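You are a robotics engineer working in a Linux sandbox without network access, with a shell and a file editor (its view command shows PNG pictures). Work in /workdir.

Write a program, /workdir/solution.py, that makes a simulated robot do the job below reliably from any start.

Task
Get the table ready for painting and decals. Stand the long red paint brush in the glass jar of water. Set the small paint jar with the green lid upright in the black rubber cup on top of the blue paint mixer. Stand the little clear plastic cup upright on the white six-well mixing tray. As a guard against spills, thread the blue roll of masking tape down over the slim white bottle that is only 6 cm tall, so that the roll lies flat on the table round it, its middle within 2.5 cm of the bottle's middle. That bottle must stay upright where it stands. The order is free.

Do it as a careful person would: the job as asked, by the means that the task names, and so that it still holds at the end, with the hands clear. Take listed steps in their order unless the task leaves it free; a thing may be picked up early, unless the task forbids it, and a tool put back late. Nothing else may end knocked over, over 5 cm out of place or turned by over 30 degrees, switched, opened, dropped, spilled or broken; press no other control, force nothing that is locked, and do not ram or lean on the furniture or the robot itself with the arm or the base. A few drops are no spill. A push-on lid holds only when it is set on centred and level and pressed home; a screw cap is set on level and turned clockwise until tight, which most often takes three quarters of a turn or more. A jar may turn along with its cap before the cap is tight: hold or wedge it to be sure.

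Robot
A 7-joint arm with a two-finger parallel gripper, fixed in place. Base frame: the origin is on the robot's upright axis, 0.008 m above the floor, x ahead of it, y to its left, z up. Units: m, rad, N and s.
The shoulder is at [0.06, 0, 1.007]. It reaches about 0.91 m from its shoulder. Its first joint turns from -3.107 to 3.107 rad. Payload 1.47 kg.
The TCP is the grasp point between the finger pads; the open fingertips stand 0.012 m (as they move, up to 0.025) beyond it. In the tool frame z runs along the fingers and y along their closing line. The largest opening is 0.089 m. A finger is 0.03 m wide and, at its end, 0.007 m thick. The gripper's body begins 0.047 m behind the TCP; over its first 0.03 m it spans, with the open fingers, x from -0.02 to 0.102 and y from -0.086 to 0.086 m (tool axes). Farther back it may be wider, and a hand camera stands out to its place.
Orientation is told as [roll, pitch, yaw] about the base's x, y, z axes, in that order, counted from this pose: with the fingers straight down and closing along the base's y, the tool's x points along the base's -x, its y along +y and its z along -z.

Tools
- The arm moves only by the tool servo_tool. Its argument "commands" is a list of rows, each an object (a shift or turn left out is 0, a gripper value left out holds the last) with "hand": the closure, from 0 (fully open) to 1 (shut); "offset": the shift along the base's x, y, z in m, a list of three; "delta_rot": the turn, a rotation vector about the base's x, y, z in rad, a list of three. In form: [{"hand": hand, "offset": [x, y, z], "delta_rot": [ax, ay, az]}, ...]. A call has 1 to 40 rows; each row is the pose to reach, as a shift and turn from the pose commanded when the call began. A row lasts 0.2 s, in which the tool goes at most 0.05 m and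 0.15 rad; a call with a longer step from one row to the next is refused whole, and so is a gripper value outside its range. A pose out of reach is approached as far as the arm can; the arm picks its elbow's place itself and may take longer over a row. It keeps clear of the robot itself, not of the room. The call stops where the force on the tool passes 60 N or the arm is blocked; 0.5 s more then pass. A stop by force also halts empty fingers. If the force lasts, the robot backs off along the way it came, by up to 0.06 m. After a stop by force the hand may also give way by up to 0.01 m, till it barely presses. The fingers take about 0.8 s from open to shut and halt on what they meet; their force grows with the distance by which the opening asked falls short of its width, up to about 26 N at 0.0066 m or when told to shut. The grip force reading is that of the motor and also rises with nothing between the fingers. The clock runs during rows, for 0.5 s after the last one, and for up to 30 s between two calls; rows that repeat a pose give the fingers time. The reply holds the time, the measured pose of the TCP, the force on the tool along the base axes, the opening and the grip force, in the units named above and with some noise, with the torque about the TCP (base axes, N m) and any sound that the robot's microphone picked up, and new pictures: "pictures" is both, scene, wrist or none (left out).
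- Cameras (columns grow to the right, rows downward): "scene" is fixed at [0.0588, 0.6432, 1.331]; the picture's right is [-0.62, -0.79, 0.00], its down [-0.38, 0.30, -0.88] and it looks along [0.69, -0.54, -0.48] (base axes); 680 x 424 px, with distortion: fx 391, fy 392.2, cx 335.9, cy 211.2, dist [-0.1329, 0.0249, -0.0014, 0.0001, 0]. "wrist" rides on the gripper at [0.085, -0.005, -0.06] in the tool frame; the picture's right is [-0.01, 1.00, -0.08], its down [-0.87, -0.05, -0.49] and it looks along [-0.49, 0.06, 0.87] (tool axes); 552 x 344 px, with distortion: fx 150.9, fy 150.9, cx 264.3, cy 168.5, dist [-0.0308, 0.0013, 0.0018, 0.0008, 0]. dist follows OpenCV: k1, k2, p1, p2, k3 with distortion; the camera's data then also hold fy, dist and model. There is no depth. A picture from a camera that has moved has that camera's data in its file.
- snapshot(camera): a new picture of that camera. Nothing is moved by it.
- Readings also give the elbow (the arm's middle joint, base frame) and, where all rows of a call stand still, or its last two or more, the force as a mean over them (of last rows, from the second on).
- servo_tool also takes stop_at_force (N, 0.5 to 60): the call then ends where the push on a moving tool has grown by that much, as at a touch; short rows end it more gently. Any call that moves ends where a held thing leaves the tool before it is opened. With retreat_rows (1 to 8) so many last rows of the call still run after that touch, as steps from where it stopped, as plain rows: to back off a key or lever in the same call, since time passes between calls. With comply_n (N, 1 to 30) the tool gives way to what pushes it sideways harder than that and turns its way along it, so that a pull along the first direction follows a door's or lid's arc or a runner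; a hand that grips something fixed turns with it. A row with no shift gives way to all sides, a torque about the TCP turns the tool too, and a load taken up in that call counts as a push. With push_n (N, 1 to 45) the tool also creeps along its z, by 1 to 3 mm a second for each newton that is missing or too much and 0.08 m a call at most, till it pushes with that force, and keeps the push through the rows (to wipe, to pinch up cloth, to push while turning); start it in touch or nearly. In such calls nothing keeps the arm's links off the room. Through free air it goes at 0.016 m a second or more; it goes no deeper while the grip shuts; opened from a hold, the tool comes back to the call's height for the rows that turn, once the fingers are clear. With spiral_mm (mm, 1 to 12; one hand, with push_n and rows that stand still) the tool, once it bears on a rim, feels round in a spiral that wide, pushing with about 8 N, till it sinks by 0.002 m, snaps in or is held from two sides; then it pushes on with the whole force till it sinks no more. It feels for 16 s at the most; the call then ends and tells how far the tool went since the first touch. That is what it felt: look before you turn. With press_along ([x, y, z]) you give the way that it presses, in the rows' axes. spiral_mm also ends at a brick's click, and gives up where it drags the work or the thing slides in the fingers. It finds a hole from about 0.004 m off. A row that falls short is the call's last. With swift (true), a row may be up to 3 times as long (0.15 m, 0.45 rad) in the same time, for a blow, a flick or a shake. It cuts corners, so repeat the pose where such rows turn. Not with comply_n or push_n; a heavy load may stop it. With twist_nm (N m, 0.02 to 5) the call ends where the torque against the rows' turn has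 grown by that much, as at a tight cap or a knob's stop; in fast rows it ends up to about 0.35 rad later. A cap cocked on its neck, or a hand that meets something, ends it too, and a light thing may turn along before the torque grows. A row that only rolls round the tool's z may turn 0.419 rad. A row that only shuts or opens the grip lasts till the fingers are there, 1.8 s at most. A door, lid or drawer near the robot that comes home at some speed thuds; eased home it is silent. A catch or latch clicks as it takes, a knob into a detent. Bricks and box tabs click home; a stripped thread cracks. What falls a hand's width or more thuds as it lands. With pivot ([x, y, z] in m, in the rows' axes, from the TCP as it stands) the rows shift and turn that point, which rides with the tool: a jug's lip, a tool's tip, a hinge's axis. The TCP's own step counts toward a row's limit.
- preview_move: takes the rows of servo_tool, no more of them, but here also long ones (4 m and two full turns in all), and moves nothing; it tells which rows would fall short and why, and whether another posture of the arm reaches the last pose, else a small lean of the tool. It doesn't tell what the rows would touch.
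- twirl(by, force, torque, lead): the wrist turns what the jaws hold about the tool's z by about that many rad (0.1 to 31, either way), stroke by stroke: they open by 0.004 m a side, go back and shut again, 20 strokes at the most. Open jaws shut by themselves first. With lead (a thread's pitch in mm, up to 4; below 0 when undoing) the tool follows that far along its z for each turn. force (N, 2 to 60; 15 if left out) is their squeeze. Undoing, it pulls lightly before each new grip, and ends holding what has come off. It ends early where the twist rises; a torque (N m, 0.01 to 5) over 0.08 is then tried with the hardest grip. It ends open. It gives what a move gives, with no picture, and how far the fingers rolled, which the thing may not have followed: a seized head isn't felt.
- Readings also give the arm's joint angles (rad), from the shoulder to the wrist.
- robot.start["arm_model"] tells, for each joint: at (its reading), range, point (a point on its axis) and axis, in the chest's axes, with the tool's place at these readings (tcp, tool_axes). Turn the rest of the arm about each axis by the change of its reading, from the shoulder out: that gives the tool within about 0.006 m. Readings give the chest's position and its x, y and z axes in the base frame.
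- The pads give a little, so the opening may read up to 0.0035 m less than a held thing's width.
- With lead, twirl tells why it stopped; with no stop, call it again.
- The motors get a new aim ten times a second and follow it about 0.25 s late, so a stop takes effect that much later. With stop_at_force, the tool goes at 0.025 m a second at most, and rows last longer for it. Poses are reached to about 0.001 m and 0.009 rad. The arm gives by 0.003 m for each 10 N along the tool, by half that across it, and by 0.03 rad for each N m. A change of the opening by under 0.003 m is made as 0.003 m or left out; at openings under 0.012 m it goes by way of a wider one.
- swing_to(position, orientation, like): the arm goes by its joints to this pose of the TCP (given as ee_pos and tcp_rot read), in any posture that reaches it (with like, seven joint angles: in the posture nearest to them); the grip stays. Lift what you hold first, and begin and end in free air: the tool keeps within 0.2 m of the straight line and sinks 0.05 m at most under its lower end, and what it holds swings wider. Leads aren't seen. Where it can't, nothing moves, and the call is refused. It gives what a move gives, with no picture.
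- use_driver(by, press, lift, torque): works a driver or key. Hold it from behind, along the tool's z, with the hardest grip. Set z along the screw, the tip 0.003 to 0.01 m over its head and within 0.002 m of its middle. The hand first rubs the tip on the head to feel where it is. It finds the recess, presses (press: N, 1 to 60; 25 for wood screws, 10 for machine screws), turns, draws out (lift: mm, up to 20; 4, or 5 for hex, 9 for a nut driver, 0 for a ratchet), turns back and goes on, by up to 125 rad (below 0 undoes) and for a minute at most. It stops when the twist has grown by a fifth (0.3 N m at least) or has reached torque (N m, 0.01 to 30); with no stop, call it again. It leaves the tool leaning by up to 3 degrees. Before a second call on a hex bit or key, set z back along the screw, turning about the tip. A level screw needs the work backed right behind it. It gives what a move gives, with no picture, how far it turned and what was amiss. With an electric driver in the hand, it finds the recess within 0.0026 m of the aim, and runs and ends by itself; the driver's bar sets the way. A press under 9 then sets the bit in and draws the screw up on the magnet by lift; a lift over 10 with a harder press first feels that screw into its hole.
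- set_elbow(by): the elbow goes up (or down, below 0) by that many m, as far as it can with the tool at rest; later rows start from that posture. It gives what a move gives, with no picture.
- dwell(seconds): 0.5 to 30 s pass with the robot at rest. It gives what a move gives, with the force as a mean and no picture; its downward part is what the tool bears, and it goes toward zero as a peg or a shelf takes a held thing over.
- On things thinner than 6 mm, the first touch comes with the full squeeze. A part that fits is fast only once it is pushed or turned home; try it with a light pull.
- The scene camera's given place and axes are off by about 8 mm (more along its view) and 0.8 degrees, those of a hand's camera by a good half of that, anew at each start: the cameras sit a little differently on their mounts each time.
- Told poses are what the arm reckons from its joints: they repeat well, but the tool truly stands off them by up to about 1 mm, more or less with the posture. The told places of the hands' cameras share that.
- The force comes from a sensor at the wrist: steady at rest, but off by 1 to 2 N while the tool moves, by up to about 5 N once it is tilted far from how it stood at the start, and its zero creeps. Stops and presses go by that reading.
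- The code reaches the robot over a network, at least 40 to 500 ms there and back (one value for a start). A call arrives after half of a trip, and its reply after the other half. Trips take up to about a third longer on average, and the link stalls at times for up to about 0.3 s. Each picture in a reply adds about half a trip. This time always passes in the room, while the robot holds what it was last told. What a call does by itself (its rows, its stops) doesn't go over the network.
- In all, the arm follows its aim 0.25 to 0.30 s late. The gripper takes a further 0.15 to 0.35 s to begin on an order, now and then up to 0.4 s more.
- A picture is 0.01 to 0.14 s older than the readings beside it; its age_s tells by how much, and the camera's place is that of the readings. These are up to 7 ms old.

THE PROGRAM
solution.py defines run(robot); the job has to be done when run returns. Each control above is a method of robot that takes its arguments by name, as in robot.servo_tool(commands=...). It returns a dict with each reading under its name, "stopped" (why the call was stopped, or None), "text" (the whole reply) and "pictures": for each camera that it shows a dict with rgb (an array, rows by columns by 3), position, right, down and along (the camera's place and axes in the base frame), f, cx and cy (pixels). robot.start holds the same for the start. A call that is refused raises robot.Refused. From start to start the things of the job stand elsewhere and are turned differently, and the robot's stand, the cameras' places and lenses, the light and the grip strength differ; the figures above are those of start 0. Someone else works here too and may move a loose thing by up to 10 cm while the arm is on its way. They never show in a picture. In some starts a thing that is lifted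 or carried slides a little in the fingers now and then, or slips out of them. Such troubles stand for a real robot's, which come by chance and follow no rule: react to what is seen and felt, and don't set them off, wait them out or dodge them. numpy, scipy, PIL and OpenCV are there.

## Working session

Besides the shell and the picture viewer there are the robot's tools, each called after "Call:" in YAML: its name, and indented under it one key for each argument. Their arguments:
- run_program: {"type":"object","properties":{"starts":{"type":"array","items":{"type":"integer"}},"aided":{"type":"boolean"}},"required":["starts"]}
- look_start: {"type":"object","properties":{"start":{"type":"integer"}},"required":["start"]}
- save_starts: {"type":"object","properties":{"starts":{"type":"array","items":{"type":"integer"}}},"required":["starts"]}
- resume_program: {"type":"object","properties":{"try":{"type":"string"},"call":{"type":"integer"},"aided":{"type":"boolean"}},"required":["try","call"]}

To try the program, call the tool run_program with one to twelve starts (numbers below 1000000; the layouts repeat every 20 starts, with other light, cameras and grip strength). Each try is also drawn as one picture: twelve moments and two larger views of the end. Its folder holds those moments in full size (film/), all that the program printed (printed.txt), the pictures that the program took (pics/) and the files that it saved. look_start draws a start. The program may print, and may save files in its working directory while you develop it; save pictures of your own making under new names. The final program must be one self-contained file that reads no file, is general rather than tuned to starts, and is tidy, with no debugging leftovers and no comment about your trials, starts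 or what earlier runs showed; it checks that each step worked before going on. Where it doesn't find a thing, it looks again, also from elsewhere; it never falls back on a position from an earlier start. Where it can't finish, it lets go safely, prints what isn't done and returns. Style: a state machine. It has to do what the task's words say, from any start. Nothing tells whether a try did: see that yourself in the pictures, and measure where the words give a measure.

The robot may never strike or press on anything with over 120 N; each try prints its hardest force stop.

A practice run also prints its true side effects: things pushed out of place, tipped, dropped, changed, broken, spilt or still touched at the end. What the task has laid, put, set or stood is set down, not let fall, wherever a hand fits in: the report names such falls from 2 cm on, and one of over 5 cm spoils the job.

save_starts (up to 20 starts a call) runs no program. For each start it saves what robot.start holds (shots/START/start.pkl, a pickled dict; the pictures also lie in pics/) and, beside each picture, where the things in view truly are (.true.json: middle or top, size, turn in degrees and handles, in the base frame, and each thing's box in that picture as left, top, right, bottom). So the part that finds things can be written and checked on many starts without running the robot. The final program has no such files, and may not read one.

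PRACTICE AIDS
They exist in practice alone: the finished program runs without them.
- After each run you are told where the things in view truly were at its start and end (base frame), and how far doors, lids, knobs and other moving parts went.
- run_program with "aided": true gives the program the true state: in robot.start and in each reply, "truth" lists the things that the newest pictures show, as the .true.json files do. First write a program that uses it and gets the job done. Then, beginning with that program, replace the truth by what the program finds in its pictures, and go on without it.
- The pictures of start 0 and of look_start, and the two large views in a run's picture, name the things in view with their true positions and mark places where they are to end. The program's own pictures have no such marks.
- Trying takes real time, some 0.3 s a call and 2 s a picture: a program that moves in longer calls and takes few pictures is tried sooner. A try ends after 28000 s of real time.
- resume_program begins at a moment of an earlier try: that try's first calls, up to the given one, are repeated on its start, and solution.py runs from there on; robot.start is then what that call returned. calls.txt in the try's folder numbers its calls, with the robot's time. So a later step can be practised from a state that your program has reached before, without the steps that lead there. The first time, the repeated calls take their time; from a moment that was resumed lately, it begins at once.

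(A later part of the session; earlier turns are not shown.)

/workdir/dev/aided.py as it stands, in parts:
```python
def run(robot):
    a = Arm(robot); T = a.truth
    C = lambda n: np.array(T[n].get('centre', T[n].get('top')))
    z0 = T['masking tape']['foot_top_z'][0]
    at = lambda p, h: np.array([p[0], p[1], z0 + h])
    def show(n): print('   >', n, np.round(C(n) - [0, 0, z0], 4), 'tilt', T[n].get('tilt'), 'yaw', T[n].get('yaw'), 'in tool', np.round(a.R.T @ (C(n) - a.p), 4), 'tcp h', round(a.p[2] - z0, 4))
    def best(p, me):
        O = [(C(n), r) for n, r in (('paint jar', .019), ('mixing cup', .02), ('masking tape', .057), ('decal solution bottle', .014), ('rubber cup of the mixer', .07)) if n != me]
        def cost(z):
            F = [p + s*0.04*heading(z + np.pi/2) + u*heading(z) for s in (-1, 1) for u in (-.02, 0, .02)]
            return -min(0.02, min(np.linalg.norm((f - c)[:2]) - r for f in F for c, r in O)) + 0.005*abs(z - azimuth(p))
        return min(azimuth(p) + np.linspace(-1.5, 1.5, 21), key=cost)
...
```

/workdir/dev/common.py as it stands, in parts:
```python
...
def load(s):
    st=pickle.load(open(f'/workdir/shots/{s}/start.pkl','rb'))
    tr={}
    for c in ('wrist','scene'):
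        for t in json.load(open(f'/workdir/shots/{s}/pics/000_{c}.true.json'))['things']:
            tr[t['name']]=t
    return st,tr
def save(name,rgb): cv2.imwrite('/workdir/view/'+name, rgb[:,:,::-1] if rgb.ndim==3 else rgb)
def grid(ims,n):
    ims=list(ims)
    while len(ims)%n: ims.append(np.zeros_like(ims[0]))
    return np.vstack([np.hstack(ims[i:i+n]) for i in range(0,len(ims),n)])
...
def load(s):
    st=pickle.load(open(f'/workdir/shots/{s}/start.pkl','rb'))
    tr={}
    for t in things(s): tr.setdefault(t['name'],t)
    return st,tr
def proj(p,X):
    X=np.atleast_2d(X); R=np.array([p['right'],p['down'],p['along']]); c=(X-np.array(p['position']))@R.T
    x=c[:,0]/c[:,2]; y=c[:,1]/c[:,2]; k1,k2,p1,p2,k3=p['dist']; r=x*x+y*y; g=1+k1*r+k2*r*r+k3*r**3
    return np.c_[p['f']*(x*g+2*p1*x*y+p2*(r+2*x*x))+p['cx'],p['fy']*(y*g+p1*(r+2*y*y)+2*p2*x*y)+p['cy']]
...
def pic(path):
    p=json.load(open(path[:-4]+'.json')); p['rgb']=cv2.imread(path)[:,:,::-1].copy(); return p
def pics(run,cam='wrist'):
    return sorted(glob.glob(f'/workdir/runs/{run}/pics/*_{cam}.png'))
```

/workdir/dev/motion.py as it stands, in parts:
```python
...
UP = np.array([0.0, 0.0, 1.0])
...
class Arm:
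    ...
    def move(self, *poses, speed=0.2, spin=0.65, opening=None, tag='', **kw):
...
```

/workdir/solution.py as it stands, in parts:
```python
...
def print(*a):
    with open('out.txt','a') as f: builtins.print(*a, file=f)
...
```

```bash
cd /workdir/runs && cat > ../dev/moves.py <<'E'
import json,sys,numpy as np
for d in sys.argv[1:]:
    try: L=[json.loads(l) for l in open(d+'/log.jsonl')]
    except FileNotFoundError: continue
    last={}
    for e in L:
        for t in e['truth'] or []:
            n=t['name']
            if n not in ('paint brush','rinsing jar','mixing cup','six-well mixing tray','masking tape','decal solution bottle','paint mixer'): continue
            c=np.array(t['centre']); dist=np.linalg.norm(c-e['ee_pos'])
            if n in last and np.linalg.norm(c-last[n][0])>0.008 and last[n][1]>0.06 and (dist>0.055):
                print(d,n,last[n][0],'->',c,'t',last[n][2],e['t'],last[n][3],e['tag'],'dist',round(last[n][1],3),round(dist,3),'tilt',t['tilt'])
            last[n]=(c,dist,e['t'],e['tag'])
E
python3 ../dev/moves.py 005*; grep -E "^(spin|survey|hover|turn|look|over|in|out|lift|down)" 005_start2/out.txt | sed -E 's/F=.*q=/q=/' | cut -c1-130 | head -28; grep -B4 "grip 0.0450" 005_start11/out.txt | cut -c1-170; cd ../dev; python3 -c "
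from common import *
P=pics('005_start11'); Q=pics('005_start5'); S=pics('005_start1')
save('a.png',grid([cv2.resize(pic(p)['rgb'],None,fx=.75,fy=.75,interpolation=cv2.INTER_AREA) for p in [P[-16],P[-15],P[-14],P[-7],P[-6],P[-5],Q[-8],Q[-7],S[6]]],3))
"
```

```text
005_start11 mixing cup [0.328 0.159 0.776] -> [0.385 0.071 0.774] t 55.2 64.5 hover lift dist 0.082 0.148 tilt 82
005_start11 decal solution bottle [0.543 0.201 0.788] -> [0.584 0.18  0.771] t 82.4 83.8 lift over dist 0.179 0.134 tilt 91
005_start5 masking tape [0.463 0.206 0.783] -> [0.507 0.24  0.783] t 79.0 82.5 hover down dist 0.117 0.07 tilt 0
spin       t=3.6 err=[ 0.2 -0.8  0.4] rot=0.003 q=[-1.08, -0.41, -0.2, 2.16, -0.08, 1.38, 0.08]  
survey     t=7.5 err=[-0.5  0.1 -0.8] rot=0.006 q=[-1.15, -1.34, 0.96, 2.85, 1.52, 1.0, -0.96]  
survey     t=9.3 err=[0.2 0.6 0.5] rot=0.005 q=[-1.48, -1.23, 0.93, 2.85, 1.47, 0.9, -0.96]  
survey     t=11.4 err=[-0.4 -0.3  0. ] rot=0.004 q=[-1.88, -1.11, 0.88, 2.85, 1.4, 0.75, -0.94]  
look       t=13.3 err=[ 0.5  0.8 -0.8] rot=0.004 q=[-1.9, -0.94, 1.14, 2.7, 1.11, 0.98, -0.79]  
hover      t=16.0 err=[-0.  -0.5  0.8] rot=0.004 q=[-2.35, -0.96, 1.42, 2.46, 1.06, 1.19, 0.13]  
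down       t=17.4 err=[ 0.4  0.4 -0.8] rot=0.004 q=[-2.42, -0.95, 1.59, 2.49, 1.17, 1.08, 0.09]  
lift       t=24.9 err=[0.1 0.  0.1] rot=0.005 q=[-2.35, -0.96, 1.43, 2.46, 1.06, 1.19, 0.13]  
turn       t=28.9 err=[-0.2 -0.6 -0.1] rot=0.006 q=[-2.16, -1.12, 1.33, 2.62, 2.44, 0.74, -1.57]  
look       t=30.9 err=[ 0.7  0.6 -0.3] rot=0.007 q=[-2.86, -1.1, 1.62, 2.08, 2.47, 0.84, -1.58]  
over       t=32.5 err=[-8.4 10.  -0.8] rot=0.004 q=[-3.06, -1.41, 1.55, 1.78, 2.5, 0.89, -1.27]  
in         t=33.7 err=[  1.5  -1.3 102. ] rot=0.004 q=[-3.06, -1.41, 1.56, 1.78, 2.5, 0.89, -1.27]  
out        t=40.6 err=[-0.1  0.3 -0.7] rot=0.004 q=[-2.44, -1.33, 1.31, 2.38, 1.98, 1.03, -1.08]  
hover      t=43.2 err=[-0.5 -0.7  0. ] rot=0.005 q=[-2.65, -1.32, 1.48, 2.21, 1.47, 1.24, -0.54]  
down       t=45.0 err=[ 0.3 -0.  -0.4] rot=0.005 q=[-2.65, -1.37, 1.6, 2.24, 1.59, 1.16, -0.56]  
look       t=49.9 err=[ 0.3  0.2 -0.1] rot=0.007 q=[-2.91, -1.16, 1.41, 2.01, 1.35, 1.32, -0.8]  
over       t=51.4 err=[-0.7  1.1  0.7] rot=0.010 q=[-3.06, -1.04, 1.59, 1.83, 1.25, 1.2, -0.7]  
down       t=52.7 err=[0.9 0.5 0.5] rot=0.006 q=[-3.06, -1.06, 1.62, 1.85, 1.29, 1.16, -0.73]  
hover      t=60.9 err=[-0.1  0.4 64.2] rot=0.010 q=[-1.48, -1.6, 0.8, 2.99, 1.1, 1.42, -0.8]  
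down       t=62.0 err=[  1.5  -0.6 124. ] rot=0.010 q=[-1.48, -1.6, 0.8, 2.99, 1.1, 1.43, -0.79]  
lift       t=69.2 err=[-0.2  0.5 43.9] rot=0.004 q=[-1.48, -1.6, 0.8, 2.99, 1.09, 1.42, -0.8]  
look       t=72.0 err=[ 0.7 -0.7 -0.1] rot=0.006 q=[-2.3, -1.25, 1.56, 1.92, 1.55, 1.18, -0.81]  
over       t=73.8 err=[-0.7 -0.4  0.3] rot=0.005 q=[-2.48, -1.35, 1.7, 1.7, 1.65, 1.11, -0.78]  
hover      t=83.6 err=[-0.1 -0.   0.2] rot=0.010 q=[-1.96, -1.24, 1.32, 2.43, 1.32, 1.34, -0.77]  
down       t=85.5 err=[-0.1 -1.   5.6] rot=0.010 q=[-2.01, -1.27, 1.56, 2.47, 1.53, 1.21, -0.82]  
lift       t=89.5 err=[-0.4 -0.2  0.5] rot=0.003 q=[-1.96, -1.25, 1.33, 2.43, 1.32, 1.33, -0.76]  
over       t=91.3 err=[ 0.3 -0.4 -0.9] rot=0.005 q=[-2.42, -1.18, 1.5, 2.06, 1.34, 1.31, -0.82]  
down       t=93.7 err=[-0.3  0.4 -0.4] rot=0.003 q=[-2.44, -1.25, 1.66, 2.09, 1.49, 1.21, -0.85]  
up         t=52.3 err=[ 0.1 -0.1  0. ] rot=0.004 F=[0.5, -0.1, 0.7] w=0.06 g=0.0 q=[-0.18, 0.12, 0.14, 2.06, -0.03, 0.66, 0.02]  
   > paint jar [ 0.617 -0.025  0.103] tilt 0 yaw -71.0 in tool [-0.0261 -0.0001  0.083 ] tcp h 0.19
hover      t=55.2 err=[-0.2  0.5 -0.4] rot=0.005 F=[-0.2, -0.6, 0.7] w=0.06 g=0.0 q=[0.4, -0.63, 0.26, 3.08, 0.38, 0.29, -0.23]  
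down       t=57.4 err=[0.5 0.  1.1] rot=0.006 F=[0.4, -0.5, 0.6] w=0.06 g=0.0 q=[0.68, -0.26, 0.01, 3.1, 0.47, -0.11, -0.33]  
grip 0.0450 t=59.8 F=[0.2, -0.6, 0.5] w=0.0451 g=0.1 
```

View /workdir/view/a.png

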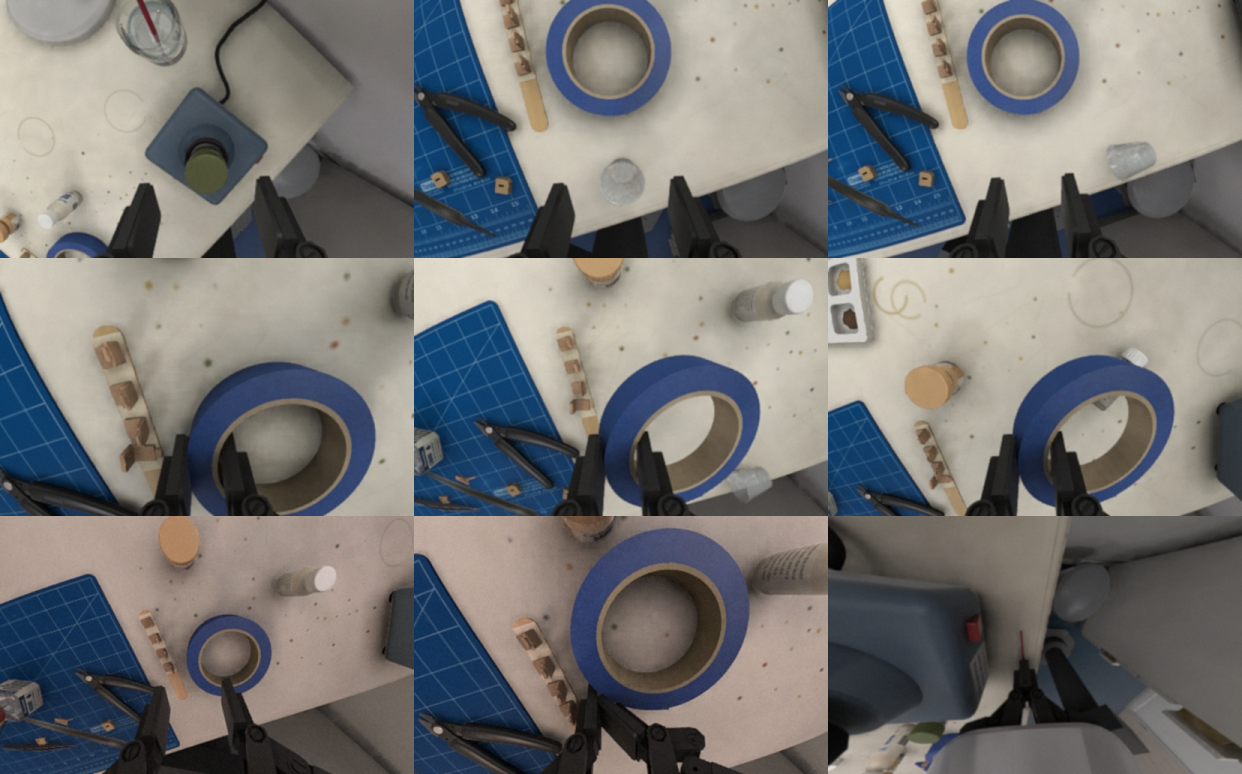

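```bash
cd /workdir/runs && ls 005_start5/film 005_start11/film | tr '\n' ' '; tail -18 005_start5/out.txt | head -5 | cut -c1-200; tail -6 005_start5/out.txt | cut -c1-150; grep -A3 "grip 0.0450" 005_start11/out.txt; cd ../dev; python3 -c "
from common import *
Q=pics('005_start5')
save('a.png',grid([pic(p)['rgb'][100:,100:460] for p in Q[-7:-1]],3))
"
```

```text
005_start11/film: 00_0s.png 01_6s.png 02_20s.png 03_25s.png 04_32s.png 05_44s.png 06_51s.png 07_63s.png 08_68s.png 09_74s.png 10_88s.png 11_93s.png  005_start5/film: 00_0s.png 01_6s.png 02_17s.png 03_26s.png 04_37s.png 05_43s.png 06_57s.png 07_62s.png 08_75s.png 09_81s.png 10_94s.png 11_94s.png    > mixing cup [0.678 0.379 0.029] tilt 0 yaw -24.0 in tool [-0.0338  0.0009  0.0849] tcp h 0.1204
hover      t=79.0 err=[-0.4 -0.3 -0.8] rot=0.003 F=[-0.1, 0.2, -0.4] w=0.0456 g=0.1 q=[0.19, -0.07, 0.4, 2.42, -0.0, 0.59, 0.12]  
down       t=80.7 err=[1.5 1.5 5.9] rot=0.012 F=[-2.0, 0.6, 10.9] w=0.0483 g=3.2 q=[0.21, 0.15, 0.36, 2.46, -0.24, 0.34, 0.3]  
grip 0.0000 t=82.5 F=[-0.2, 0.2, 0.1] w=0.024 g=21.4 stopped in row 1: the held thing left the tool; the commanded pose is now the measured one
   > masking tape [0.507 0.24  0.013] tilt 0 yaw -57.0 in tool [0.0503 0.0397 0.0295] tcp h 0.0324
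grip 0.0280 t=90.5 F=[-0.3, -0.2, 0.5] w=0.0275 g=0.1 
   > masking tape [0.509 0.244 0.013] tilt 0 yaw -56.0 in tool [-0.042  -0.0399  0.0311] tcp h 0.0519
up         t=91.8 err=[0.4 0.3 0.4] rot=0.003 F=[-0.2, 0.4, -0.2] w=0.0275 g=0.1 q=[0.11, 0.22, 0.32, 2.07, -0.1, 0.66, 0.02]  
   > masking tape [0.509 0.244 0.013] tilt 0 yaw -56.0 in tool [-0.056  -0.04    0.0982] tcp h 0.1204
   > decal solution bottle [0.58  0.174 0.03 ] tilt 0 yaw -50.0 in tool [-0.0218  0.0547  0.0879] tcp h 0.1204
back       t=94.3 err=[ 0.2 -0.3  0.5] rot=0.004 F=[-0.2, 0.0, -0.1] w=0.0883 g=0.1 q=[0.36, -0.76, 0.21, 2.96, 0.44, 0.18, -0.3]  
grip 0.0450 t=59.8 F=[0.2, -0.6, 0.5] w=0.0451 g=0.1 
grip 0.0415 t=61.0 F=[0.1, -0.6, 0.4] w=0.0413 g=0.1 
grip 0.0380 t=62.3 F=[0.3, -0.7, 0.5] w=0.0379 g=0.0 
grip 0.0345 t=63.5 F=[0.2, -0.7, 0.5] w=0.034 g=0.1 
```

View /workdir/view/a.png

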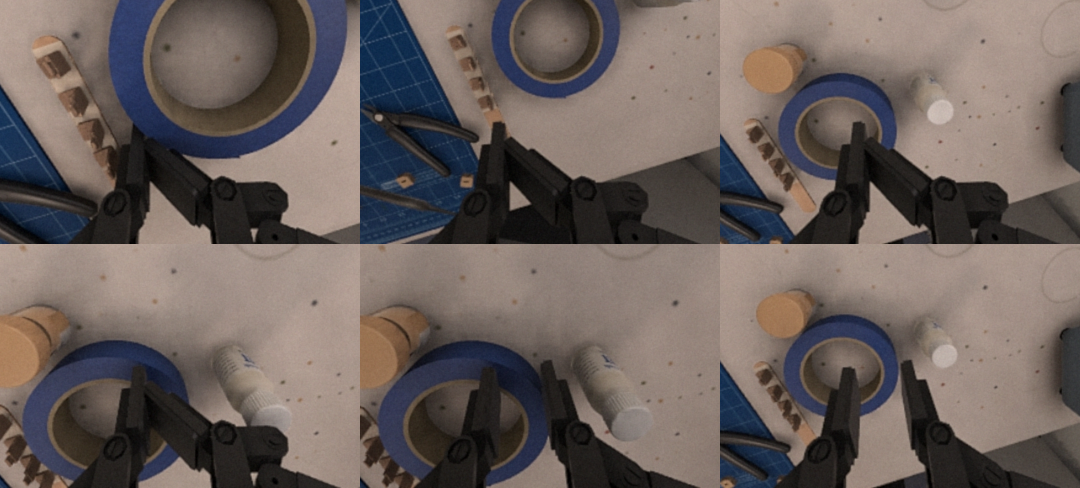

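```bash
cd /workdir && grep -n " 55.2 s\| 52.3 s" runs/005_start11/calls.txt; cat dev/motion.py > solution.py; cat >> solution.py <<'E'
def run(robot):
    import io, contextlib
    a = Arm(robot); p0, R = a.p.copy(), a.R.copy()
    for d in (0.015, 0.03, 0.045, 0.06, 0.06):
        with contextlib.redirect_stdout(io.StringIO()): r = a.move((p0 - UP*d, R), speed=0.1, pictures='wrist')
        c = a.truth['mixing cup']; print(d, r['t'], r['ee_pos'], c['centre'], c['tilt'])
E
```

```text
27:27 52.3 s servo_tool
28:28 55.2 s servo_tool
```

Call:
resume_program:
  try: "005_start11"
  call: 28
  aided: true

```text
start 11: the program ran to its end; ended at 60 s after 5 calls; force stops 0; side effects: none; picture: runs/006_start11/film.png
truly, at the start (base frame, m): paint brush middle [0.449, 0.032, 0.761], turned 123.0 degrees; rinsing jar middle [0.759, 0.019, 0.798], turned -53.0 degrees; paint jar middle [0.531, 0.078, 0.778], turned -59.0 degrees; rubber cup of the mixer top [0.617, -0.025, 0.84], turned -44.0 degrees; mixing cup middle [0.328, 0.159, 0.776], turned 11.0 degrees; six-well mixing tray middle [0.515, 0.483, 0.762], turned 117.0 degrees; masking tape middle [0.422, 0.22, 0.77], turned -44.0 degrees; white work table top [0.234, 0.528, 0.758], turned -44.0 degrees; decal solution bottle middle [0.543, 0.201, 0.788], turned -44.0 degrees; jar lid middle [0.506, 0.334, 0.795], turned -29.0 degrees; model seat middle [0.395, 0.307, 0.77], turned 126.0 degrees; model seat middle [0.377, 0.292, 0.77], turned 133.0 degrees; model seat middle [0.412, 0.321, 0.77], turned 131.0 degrees; model seat middle [0.43, 0.336, 0.77], turned 135.0 degrees; seat painting stick middle [0.384, 0.299, 0.758], turned 40.0 degrees; nipper handle middle [0.316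, 0.325, 0.764], turned to -0.0 degrees (shut 0.0, open 19.0)
truly, at the end (base frame, m): paint brush middle [0.776, 0.022, 0.832], turned -173.0 degrees; rinsing jar middle [0.759, 0.019, 0.798], turned -53.0 degrees; paint jar middle [0.617, -0.025, 0.861], turned -71.0 degrees; rubber cup of the mixer top [0.617, -0.025, 0.84], turned -44.0 degrees; mixing cup middle [0.38, 0.086, 0.776], turned 8.0 degrees; six-well mixing tray middle [0.515, 0.483, 0.762], turned 117.0 degrees; masking tape middle [0.422, 0.22, 0.77], turned -44.0 degrees; decal solution bottle middle [0.543, 0.201, 0.788], turned -44.0 degrees; front seat base middle [0.258, 0.262, 0.763], turned 18.0 degrees; model seat middle [0.377, 0.292, 0.77], turned 133.0 degrees; seat painting stick middle [0.384, 0.299, 0.758], turned 40.0 degrees; model seat middle [0.395, 0.307, 0.77], turned 126.0 degrees; nipper handle middle [0.316, 0.325, 0.764], turned to -0.0 degrees (shut 0.0, open 19.0); sprue nippers middle [0.285, 0.339, 0.764], turned -44.0 degrees; model seat middle [0.412, 0.321, 0.77], turned 131.0 degrees; front seat base middle [0.231, 0.328, 0.763], turned 53.0 degrees
truly, parts that move: nipper handle turns from 0 (shut) to 19 (open) degrees: -0 at the start, -0 to -0 on the way, -0 at the end; mixer cup slides from 0 (shut) to 4 (open) mm: -0 at the start, -0 to -0 on the way, -0 at the end; mixer switch turns from -14 (shut) to 14 (open) degrees: -14 at the start, -14 to -14 on the way, -14 at the end
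0.015 56.0 [0.328, 0.1586, 0.8425] [0.359, 0.115, 0.776] 0
0.03 56.9 [0.3281, 0.1591, 0.8279] [0.38, 0.086, 0.776] 0
0.045 57.7 [0.3272, 0.16, 0.8129] [0.38, 0.086, 0.776] 0
0.06 58.6 [0.3279, 0.1593, 0.7975] [0.38, 0.086, 0.776] 0
0.06 59.4 [0.3277, 0.1592, 0.7975] [0.38, 0.086, 0.776] 0
```

```bash
cd /workdir/dev
cat > p_geo.py <<'E'
import cv2
import numpy as np
from scipy import ndimage, optimize
from scipy.spatial import cKDTree
from scipy.spatial.transform import Rotation

# ---------------------------------------------------------------- geometry

UP = np.array([0.0, 0.0, 1.0])
SHOULDER = np.array([0.06, 0.0, 1.007])
TOOL_AT_ZERO = np.diag([-1.0, 1.0, -1.0])
CAMERA_AHEAD = np.diag([1.0, -1.0, -1.0])
FULL_OPENING = 0.089


def turn(vector):
    return Rotation.from_rotvec(vector).as_matrix()


def turn_between(old, new):
    return Rotation.from_matrix(new @ old.T).as_rotvec()


def length(vector):
    return np.linalg.norm(vector, axis=-1)


def unit(vector):
    return vector / np.maximum(length(vector), 1e-9)[..., None]


def level(angle):
    """The horizontal unit vector(s) at this angle from the base's x."""
    return np.stack([np.cos(angle), np.sin(angle), np.zeros_like(angle)], axis=-1)


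def angle_of(vector):
    return np.arctan2(vector[1], vector[0])


def wrap(angle):
    return (angle + np.pi) % (2 * np.pi) - np.pi


def apart(a, b):
    """Horizontal distance."""
    return length((np.asarray(a) - b)[..., :2])


def azimuth(point):
    return angle_of(point - SHOULDER)


def at_height(point, z):
    return np.array([point[0], point[1], z])


def attitude(heading, lean=0.0, bank=0.0):
    """Tool axes with the camera's side toward heading and the fingers tipped that way by lean."""
    return turn(UP * heading) @ turn([0, -lean, 0]) @ turn([bank, 0, 0]) @ CAMERA_AHEAD


def tip_length(opening):
    """How far the fingertips stand beyond the TCP; the fingers swing on 55 mm links."""
    return np.sqrt(0.055 ** 2 - (0.0355 - (FULL_OPENING - opening) / 2) ** 2) - 0.030


E
cat >> common.py <<'E'
def run_views(run):
    """list of (log entry, picture dict) for wrist pictures, start first"""
    P=[pic(p) for p in pics(run)]
    L=[json.loads(l) for l in open(f'/workdir/runs/{run}/log.jsonl')]
    out=[];i=0
    for e in L:
        if 'wrist' not in e['cam']: continue
        for j in range(i,len(P)):
            if np.allclose(P[j]['position']+[P[j]['age_s']],e['cam']['wrist'],atol=2e-4): out.append((e,P[j])); i=j+1; break
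    s=int(run.split('start')[1])
    if os.path.exists(f'/workdir/shots/{s}') and out[0][0]['t']==0: out[0][1]['rgb']=load(s)[0]['pictures']['wrist']['rgb']
    return out
RUNS=['004_start0']+[f'005_start{s}' for s in (1,2,5,7,9,11,12,13,15)]
E
python3 -c "
from common import *
ims=[]
for r in RUNS:
    V=run_views(r); rgb=V[2][1]['rgb']
    L=np.log(cv2.GaussianBlur(rgb.astype(np.float32),(0,0),0.8)+8); lum=L.mean(2); m=lum>np.percentile(lum,70); L-=np.median(L[m],0)
    c=L[...,2]-L[...,0]; g=L[...,1]-(L[...,0]+L[...,2])/2
    im=np.clip(np.dstack([128-c*600-g*600,128+g*1200,128+c*600-g*600]),0,255).astype(np.uint8)
    ims+=[rgb[:290,130:500],im[:290,130:500]]
save('a.png',grid(ims,4))
"
```

```text
(no output)
```

View /workdir/view/a.png

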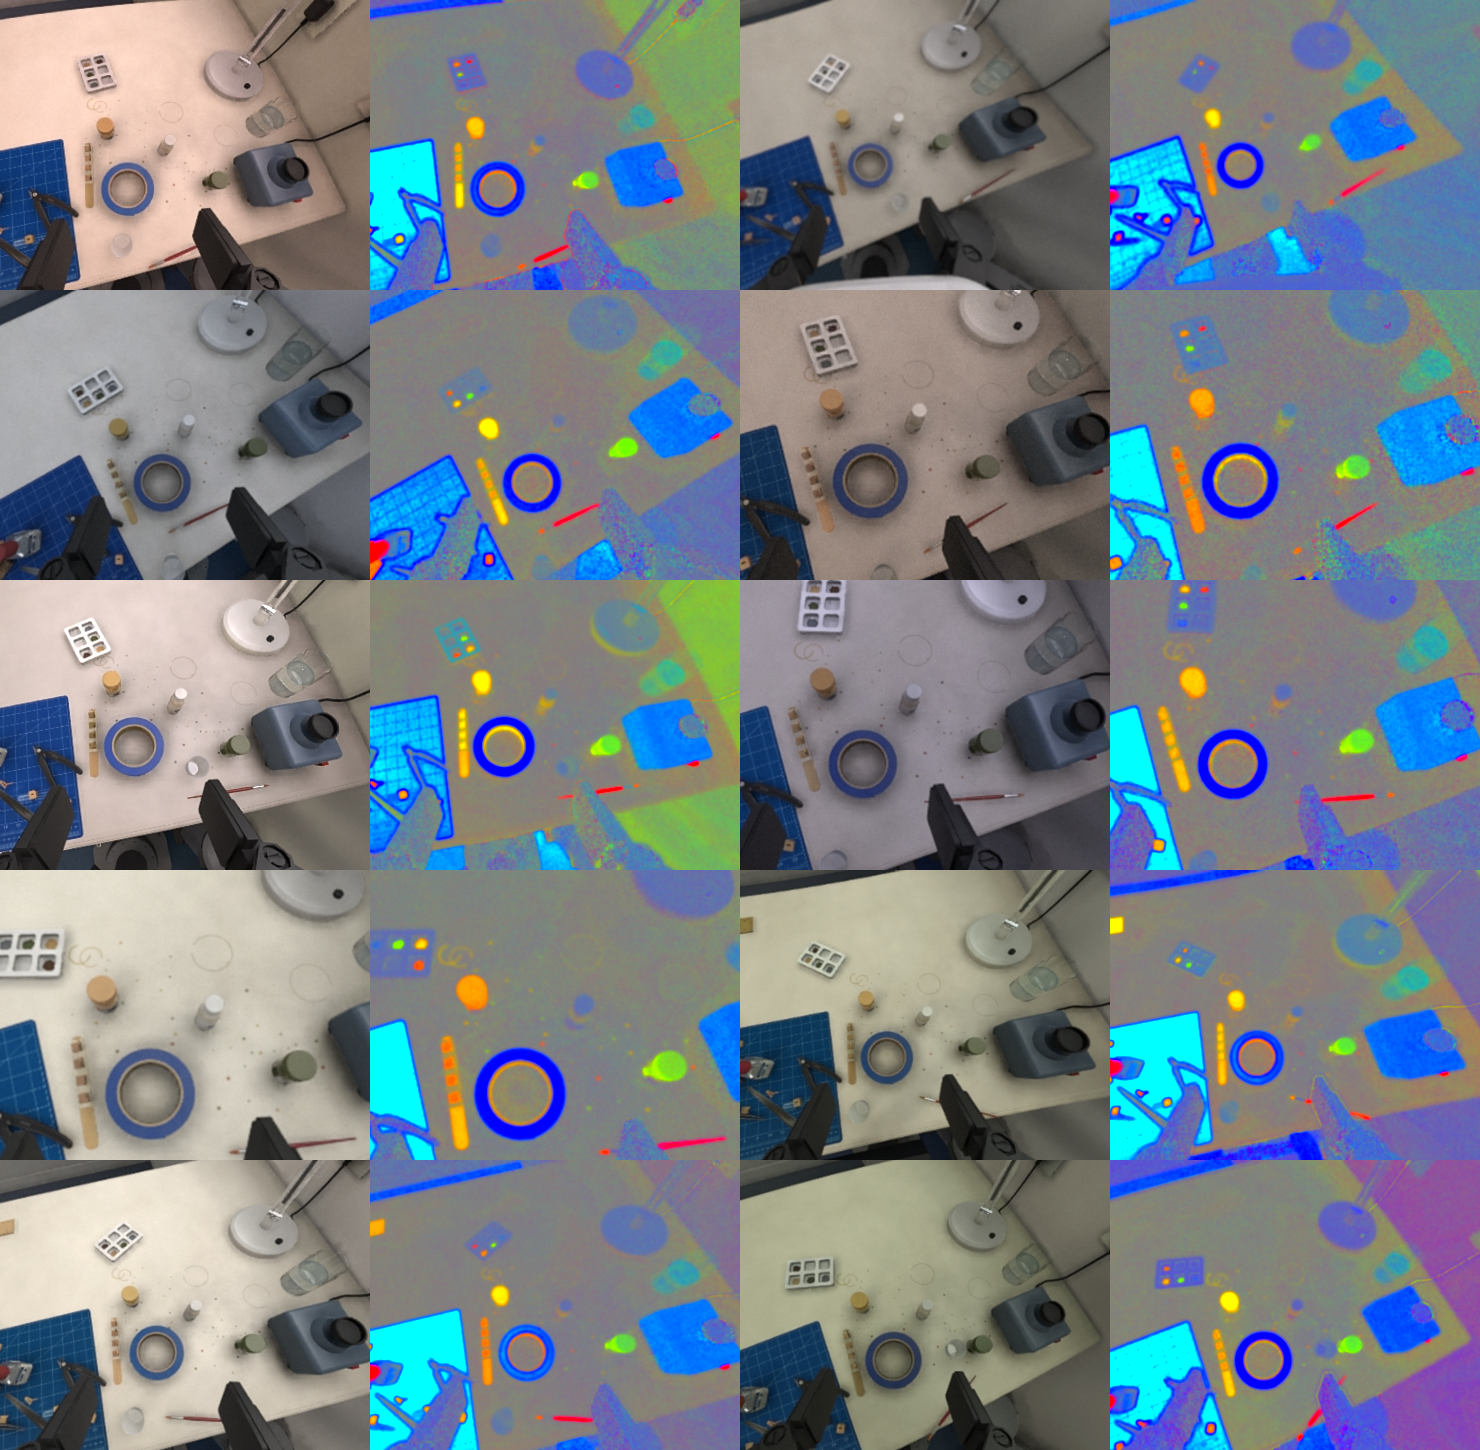

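```bash
cd /workdir/dev && cat > p_cam.py <<'E'
def hand_parts(opening):
    """The hand as tapered blocks in the tool frame: two faces (x0, x1, y0, y1, z) for each."""
    half, tip = opening / 2, tip_length(opening)
    parts = []
    for side in (1, -1):
        faces = [(-0.015, 0.015, side * inner, side * outer, z) for inner, outer, z in (
            (half, half + 0.007, tip), (half, half + 0.013, tip - 0.036),
            (half, half + 0.036, tip - 0.058), (0.01, 0.058 + 0.6 * half, -0.07))]
        parts += zip(faces, faces[1:])
    return parts + [
        ((-0.038, 0.038, -0.04, 0.04, -0.078), (-0.04, 0.04, -0.045, 0.045, -0.15)),
        ((0.07, 0.105, -0.025, 0.025, -0.05), (0.07, 0.12, -0.025, 0.025, -0.095)),
        ((-0.065, -0.04, -0.025, 0.025, -0.085), (-0.065, -0.04, -0.025, 0.025, -0.135)),
        ((-0.04, 0.04, -0.04, 0.04, -0.15), (-0.04, 0.04, -0.04, 0.04, -0.29))]


def block_points(faces, step):
    """Points all over the surface of a tapered block."""
    first, last = np.array(faces)
    counts = [int(np.ceil(span / step)) + 1 for span in (
        max(abs(f[1] - f[0]) for f in faces), max(abs(f[3] - f[2]) for f in faces), abs(last[4] - first[4]))]
    u, v, w = (g.ravel() for g in np.meshgrid(*[np.linspace(0, 1, n) for n in counts]))
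    x0, x1, y0, y1, z = (first + np.outer(w, last - first)).T
    points = np.c_[x0 + u * (x1 - x0), y0 + v * (y1 - y0), z]
    return points[(u % 1 == 0) | (v % 1 == 0) | (w % 1 == 0)]


def tool_pose(reply):
    return np.array(reply["ee_pos"]), Rotation.from_euler("xyz", reply["tcp_rot"]).as_matrix() @ TOOL_AT_ZERO


# ---------------------------------------------------------------- pictures

def blur(image, sigma):
    return cv2.GaussianBlur(image, (0, 0), sigma)


def ramp(value, zero, one):
    return np.clip((value - zero) / (one - zero), 0, 1)


def sample(image, pixels):
    """Bilinear samples at an array of pixel places of any shape; 0 outside the image."""
    flat = pixels.reshape(-1, 2).astype(np.float32)
    padded = np.pad(flat, ((0, -len(flat) % 1024), (0, 0))).reshape(-1, 1024, 2)
    values = cv2.remap(image, padded, None, cv2.INTER_LINEAR).reshape((-1,) + image.shape[2:])
    return values[:len(flat)].reshape(pixels.shape[:-1] + image.shape[2:])


class View:
    """One picture of the wrist camera. mount corrects the camera's told place: a shift and a turn."""

    def __init__(self, reply, mount):
        picture = reply["pictures"]["wrist"]
        self.rgb = np.ascontiguousarray(picture["rgb"], dtype=np.uint8)
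        self.focal = np.array([picture["f"], picture.get("fy", picture["f"])])
        self.centre = np.array([picture["cx"], picture["cy"]])
        self.distortion = np.array(picture.get("dist", np.zeros(5)), dtype=float)
        axes = Rotation.from_matrix(np.c_[picture["right"], picture["down"], picture["along"]]).as_matrix()
        self.told = np.array(picture["position"], dtype=float), axes
        self.tcp, self.tool = tool_pose(reply)
        self.opening = reply["width"]
        self.set_mount(mount)

    def set_mount(self, mount):
        position, axes = self.told
        self.eye, self.axes = position + axes @ mount[:3], axes @ turn(mount[3:])

    def project(self, points):
        local = (points - self.eye) @ self.axes
        depth = np.maximum(local[..., 2], 1e-4)
        x, y = local[..., 0] / depth, local[..., 1] / depth
        k1, k2, p1, p2, k3 = self.distortion
        limit = 1.6 * np.sum((self.centre / self.focal) ** 2)
        shrink = np.sqrt(limit / np.maximum(x * x + y * y, limit))
        x, y = x * shrink, y * shrink
        r2 = x * x + y * y
        gain = (1 + r2 * (k1 + r2 * (k2 + r2 * k3))) / np.maximum(shrink, 0.2)
        bent = np.stack([x * gain + 2 * p1 * x * y + p2 * (r2 + 2 * x * x),
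                         y * gain + 2 * p2 * x * y + p1 * (r2 + 2 * y * y)], axis=-1)
        return bent * self.focal + self.centre

    def sights(self, pixels):
        """Unit lines of sight in the camera's own axes."""
        bent = ((np.asarray(pixels, dtype=float) - self.centre) / self.focal).reshape(-1, 1, 2)
        flat = cv2.undistortPointsIter(bent, np.eye(3), self.distortion, None, None, (cv2.TERM_CRITERIA_COUNT, 30, 0))
        return unit(np.c_[flat.reshape(-1, 2), np.ones(len(flat))])

    def on_level(self, pixels, z):
        """Where the lines of sight meet the horizontal plane at height z."""
        rays = self.sights(pixels) @ self.axes.T
        return self.eye + rays * ((z - self.eye[2]) / np.minimum(rays[:, 2], -1e-3))[:, None]

    @cached_property
    def unhidden(self):
        """1 where the picture shows the room, 0 on the robot's own hand."""
        mask = np.ones(self.rgb.shape[:2], np.uint8)
        for faces in hand_parts(self.opening)[:7]:
            pixels = self.project(block_points(faces, 0.02) @ self.tool.T + self.tcp)
            cv2.fillConvexPoly(mask, cv2.convexHull(np.int32(np.round(pixels))), 0)
        return cv2.erode(mask, np.ones((7, 7), np.uint8), borderValue=0).astype(np.float32)

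#PHOTO

# ---------------------------------------------------------------- calibration

def landmarks(view):
    """Corner-like spots of a picture, found after redrawing it as if seen straight from above."""
    size, scale = 900, 300.0
    across = (np.arange(size) - size / 2) / scale
    ground = np.stack([*np.meshgrid(across, across), -np.ones((size, size))], axis=-1)
    pixels = view.project(view.eye + ground)
    grey = np.log(cv2.cvtColor(view.rgb, cv2.COLOR_RGB2GRAY) + np.float32(20))
    plan = np.uint8(np.clip(sample(128 + 170 * (grey - blur(grey, 12)), pixels), 0, 255))
    mask = cv2.erode(np.uint8(sample(view.unhidden, pixels) > 0.99), np.ones((13, 13), np.uint8))
    keys, descriptors = cv2.SIFT_create(1500, contrastThreshold=0.02).detectAndCompute(plan, mask)
    if len(keys) < 10:
        return None
    return view.sights(sample(np.float32(pixels), np.array([key.pt for key in keys]))), descriptors


def triangulate(first, second, sights_first, sights_second):
    """Points seen in both views, and by what angle their two lines of sight miss each other."""
    a, b, base = sights_first @ first.axes.T, sights_second @ second.axes.T, second.eye - first.eye
    normal = np.cross(a, b)
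    square = np.maximum(np.sum(normal ** 2, axis=1), 1e-9)
    along_a, along_b = (np.sum(np.cross(base, ray) * normal, axis=1) / square for ray in (b, a))
    points = (first.eye + a * along_a[:, None] + second.eye + b * along_b[:, None]) / 2
    return points, normal @ base / np.hypot(length(np.cross(base, a)), length(np.cross(base, b)))


def calibrate(views):
    """The camera mount's error and the table's height from spots seen in several views, or None."""
    marked = [(view, marks) for view in views if (marks := landmarks(view))]
    pairs = []
    for (first, (sights_a, keys_a)), (second, (sights_b, keys_b)) in combinations(marked, 2):
        matches = np.array([(best.queryIdx, best.trainIdx) for best, rival in cv2.BFMatcher().knnMatch(keys_a, keys_b, k=2)
                            if best.distance < 0.75 * rival.distance])
        if len(matches) < 8 or length(first.eye - second.eye) < 0.05:
            continue
        sights_a, sights_b = sights_a[matches[:, 0]], sights_b[matches[:, 1]]
        points, miss = triangulate(first, second, sights_a, sights_b)
        good = (np.abs(miss) < 0.035) & (length(points - first.eye) < 0.7) & (points[:, 2] < first.eye[2] - 0.08)
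        if good.sum() >= 8:
            pairs.append((first, second, sights_a[good], sights_b[good]))
    if sum(len(pair[2]) for pair in pairs) < 100:
        return None

    def misfit(mount):
        for view in views:
            view.set_mount(mount)
        misses = np.concatenate([triangulate(*pair)[1] for pair in pairs])
        return np.r_[misses / 0.0015, mount[:3] / 0.005, mount[3:] / 0.009]

    mount = np.zeros(6)
    for loss in ("soft_l1", "cauchy"):
        mount = optimize.least_squares(misfit, mount, loss=loss, x_scale=0.005).x
    misfit(mount)
    points, miss = (np.concatenate(part) for part in zip(*[triangulate(*pair) for pair in pairs]))
    heights = points[np.abs(miss) < 0.003, 2]
    table = np.median(heights)
    for band in (0.02, 0.008, 0.004):
        table = np.median(heights[np.abs(heights - table) <= band])
    return mount, table


E
cat > build.py <<'E'
import os
def build(parts):
    s=''.join(open(f'/workdir/dev/p_{p}.py').read() for p in parts if os.path.exists(f'/workdir/dev/p_{p}.py'))
    if os.path.exists('/workdir/dev/p_photo.py'): s=s.replace('#PHOTO\n',open('/workdir/dev/p_photo.py').read())
    return s
SRC=build(['head','geo','cam','see','room','arm','job'])
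open('/workdir/dev/sol.py','w').write(SRC)
E
python3 - <<'E'
s=open('p_geo.py').read(); i=s.index('# -----')
open('p_head.py','w').write('from functools import cached_property\nfrom itertools import combinations\n\n'+s[:i]); open('p_geo.py','w').write(s[i:])
E
cat >> common.py <<'E'
def reply(e,p): return dict(e,pictures={'wrist':p})
E
cat > t_cal.py <<'E'
import build,time
from sol import *
from common import *
out={}
for r in RUNS:
    V=run_views(r); z0=load(int(r.split('start')[1]))[1]['masking tape']['foot_top_z'][0]
    for idx in ([0,1,2,3,4],[0,1,2,3,4,5,8,14,15,len(V)-1,len(V)-2,len(V)-8,len(V)-15]):
        vs=[View(reply(*V[i]),np.zeros(6)) for i in idx]; t=time.time()
        m,z=calibrate(vs); print(r,len(idx),np.round(m*1000,1),round((z-z0)*1000,1),round(time.time()-t,1))
    out[r]=(m,z)
pickle.dump(out,open('cal.pkl','wb'))
ims=[]
for r,i in (('004_start0',2),('004_start0',5),('005_start1',8),('005_start11',15)):
    v=View(reply(*run_views(r)[i]),out[r][0]); im=v.rgb.copy(); im[cv2.Canny(np.uint8(v.unhidden*255),50,100)>0]=(0,255,0); ims.append(im[160:])
S=pics('004_start0','scene'); L=[e for e in map(json.loads,open('/workdir/runs/004_start0/log.jsonl')) if 'scene' in e['cam']]
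for k in (0,1):
    p=pic(S[k]); tcp,R=tool_pose(L[k]); im=cv2.resize(p['rgb'],None,fx=2,fy=2)
    for f in hand_parts(L[k]['width']): cv2.polylines(im,[cv2.convexHull(np.int32(2*proj(p,block_points(f,.05)@R.T+tcp)))],True,(0,255,0))
    ims.insert(0,cv2.getRectSubPix(im,(552,368),tuple(map(float,2*proj(p,tcp-R[:,2]*.14)[0]))))
save('a.png',np.vstack([grid(ims[:2],2),grid(ims[2:],2)]))
E
python3 t_cal.py
```

```text
004_start0 5 [  3.8  -2.3 -10.1   3.8   0.4   3. ] 10.7 1.3
004_start0 13 [ 1.7 -2.6 -8.   7.7  2.1  3.3] 5.4 3.1
005_start1 5 [ 3.  -1.  -1.9  2.3 -4.  -1.3] -4.5 0.9
005_start1 13 [ 2.6  0.5 -8.6  3.1 -4.4 -0.4] 3.6 2.5
005_start2 5 [ -0.   -2.1  -4.3   8.1  -3.9 -11.5] -1.3 0.9
005_start2 13 [-0.2  1.2 -7.1  1.2  3.1 -8.6] 3.0 2.8
005_start5 5 [  1.4   0.6 -13.6   7.7   2.4  -5.2] 15.7 1.1
005_start5 13 [ 1.2 -2.3 -4.7  4.5  3.9 -1. ] 4.4 3.1
005_start7 5 [-3.5  2.8 -2.2  3.5 -0.7 -4. ] 4.7 1.0
005_start7 13 [-3.5  2.1 -1.3  2.6  0.1 -2.8] 3.3 3.1
005_start9 5 [ -5.5  15.1 -55.4  -5.2  10.7 -36.1] 57.2 1.0
005_start9 13 [  9.8   4.9 -12.7   2.2   3.4   0.6] 5.6 2.8
005_start11 5 [ 1.8 -1.9  4.5  2.3  2.5 -1. ] -4.2 0.9
005_start11 13 [ 1.3 -1.4  0.8  2.1  2.4 -1.2] 1.5 2.7
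005_start12 5 [ 2.4  1.2 -1.5  0.8  2.6 -4.1] 3.6 1.0
005_start12 13 [ 2.2  0.8 -1.7  0.6  4.1 -3.4] 2.8 2.9
005_start13 5 [-0.1  2.4  0.1 -0.1  7.8 -1.8] 3.5 1.0
005_start13 13 [-0.4  2.2 -0.3 -0.9  8.5 -2.1] 3.9 2.9
005_start15 5 [-0.5 -7.6 -7.4  6.6  2.  -1.5] -2.5 1.0
005_start15 13 [ 0.4  1.9 -6.8 -0.5  8.7  5. ] 3.4 2.8
```

View /workdir/view/a.png

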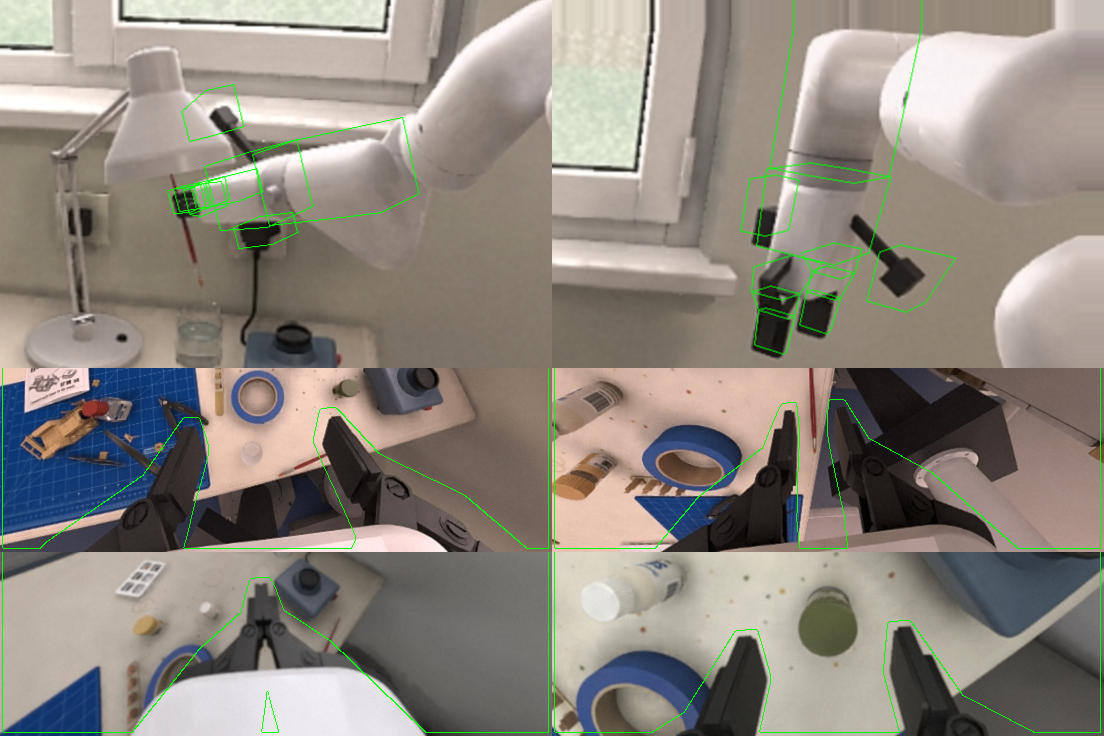

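```bash
cd /workdir/dev && python3 - <<'E'
s=open('p_cam.py').read()
s=s.replace("((-0.038, 0.038, -0.04, 0.04, -0.078), (-0.04, 0.04, -0.045, 0.045, -0.15)),","((-0.022, 0.022, -0.04, 0.04, -0.044), (-0.04, 0.04, -0.045, 0.045, -0.15)),")
s=s.replace("((0.07, 0.105, -0.025, 0.025, -0.05), (0.07, 0.12, -0.025, 0.025, -0.095)),","((0.07, 0.108, -0.022, 0.022, -0.05), (0.05, 0.115, -0.022, 0.022, -0.09)),")
s=s.replace("(0.01, 0.058 + 0.6 * half, -0.07)","(0.01, 0.052 + 0.75 * half, -0.065)")
open('p_cam.py','w').write(s)
E
cat > t_fing.py <<'E'
import build
from sol import *
from common import *
cal=pickle.load(open('cal.pkl','rb')); ims=[]
for r in ('005_start11','005_start9','005_start13'):
    V=run_views(r); vs=[View(reply(*V[i]),cal[r][0]) for i in range(5)]; v=vs[1]
    m=np.max([x.rgb for x in vs],0); m=np.uint8(255*(m/255.)**0.55)
    for side in (-1,1):
        h,t=v.opening/2,tip_length(v.opening); P=lambda X:v.project(np.array(X)@v.tool.T+v.tcp)
        c=np.round(P([0,side*h,t-.012])).astype(int)-45
        im=cv2.resize(m[c[1]:c[1]+90,c[0]:c[0]+90],(450,450),interpolation=cv2.INTER_CUBIC)
        uv=P([[.015,side*(h+.007),t-.025],[.015,side*(h+.007),t],[.015,side*h,t],[-.015,side*h,t],[-.015,side*h,t-.025]])
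        cv2.polylines(im,[np.int32((uv-c+.5)*5)],False,(0,255,0)); ims.append(im)
save('a.png',grid(ims[::2]+ims[1::2],3))
E
python3 t_fing.py
```

```text
(no output)
```

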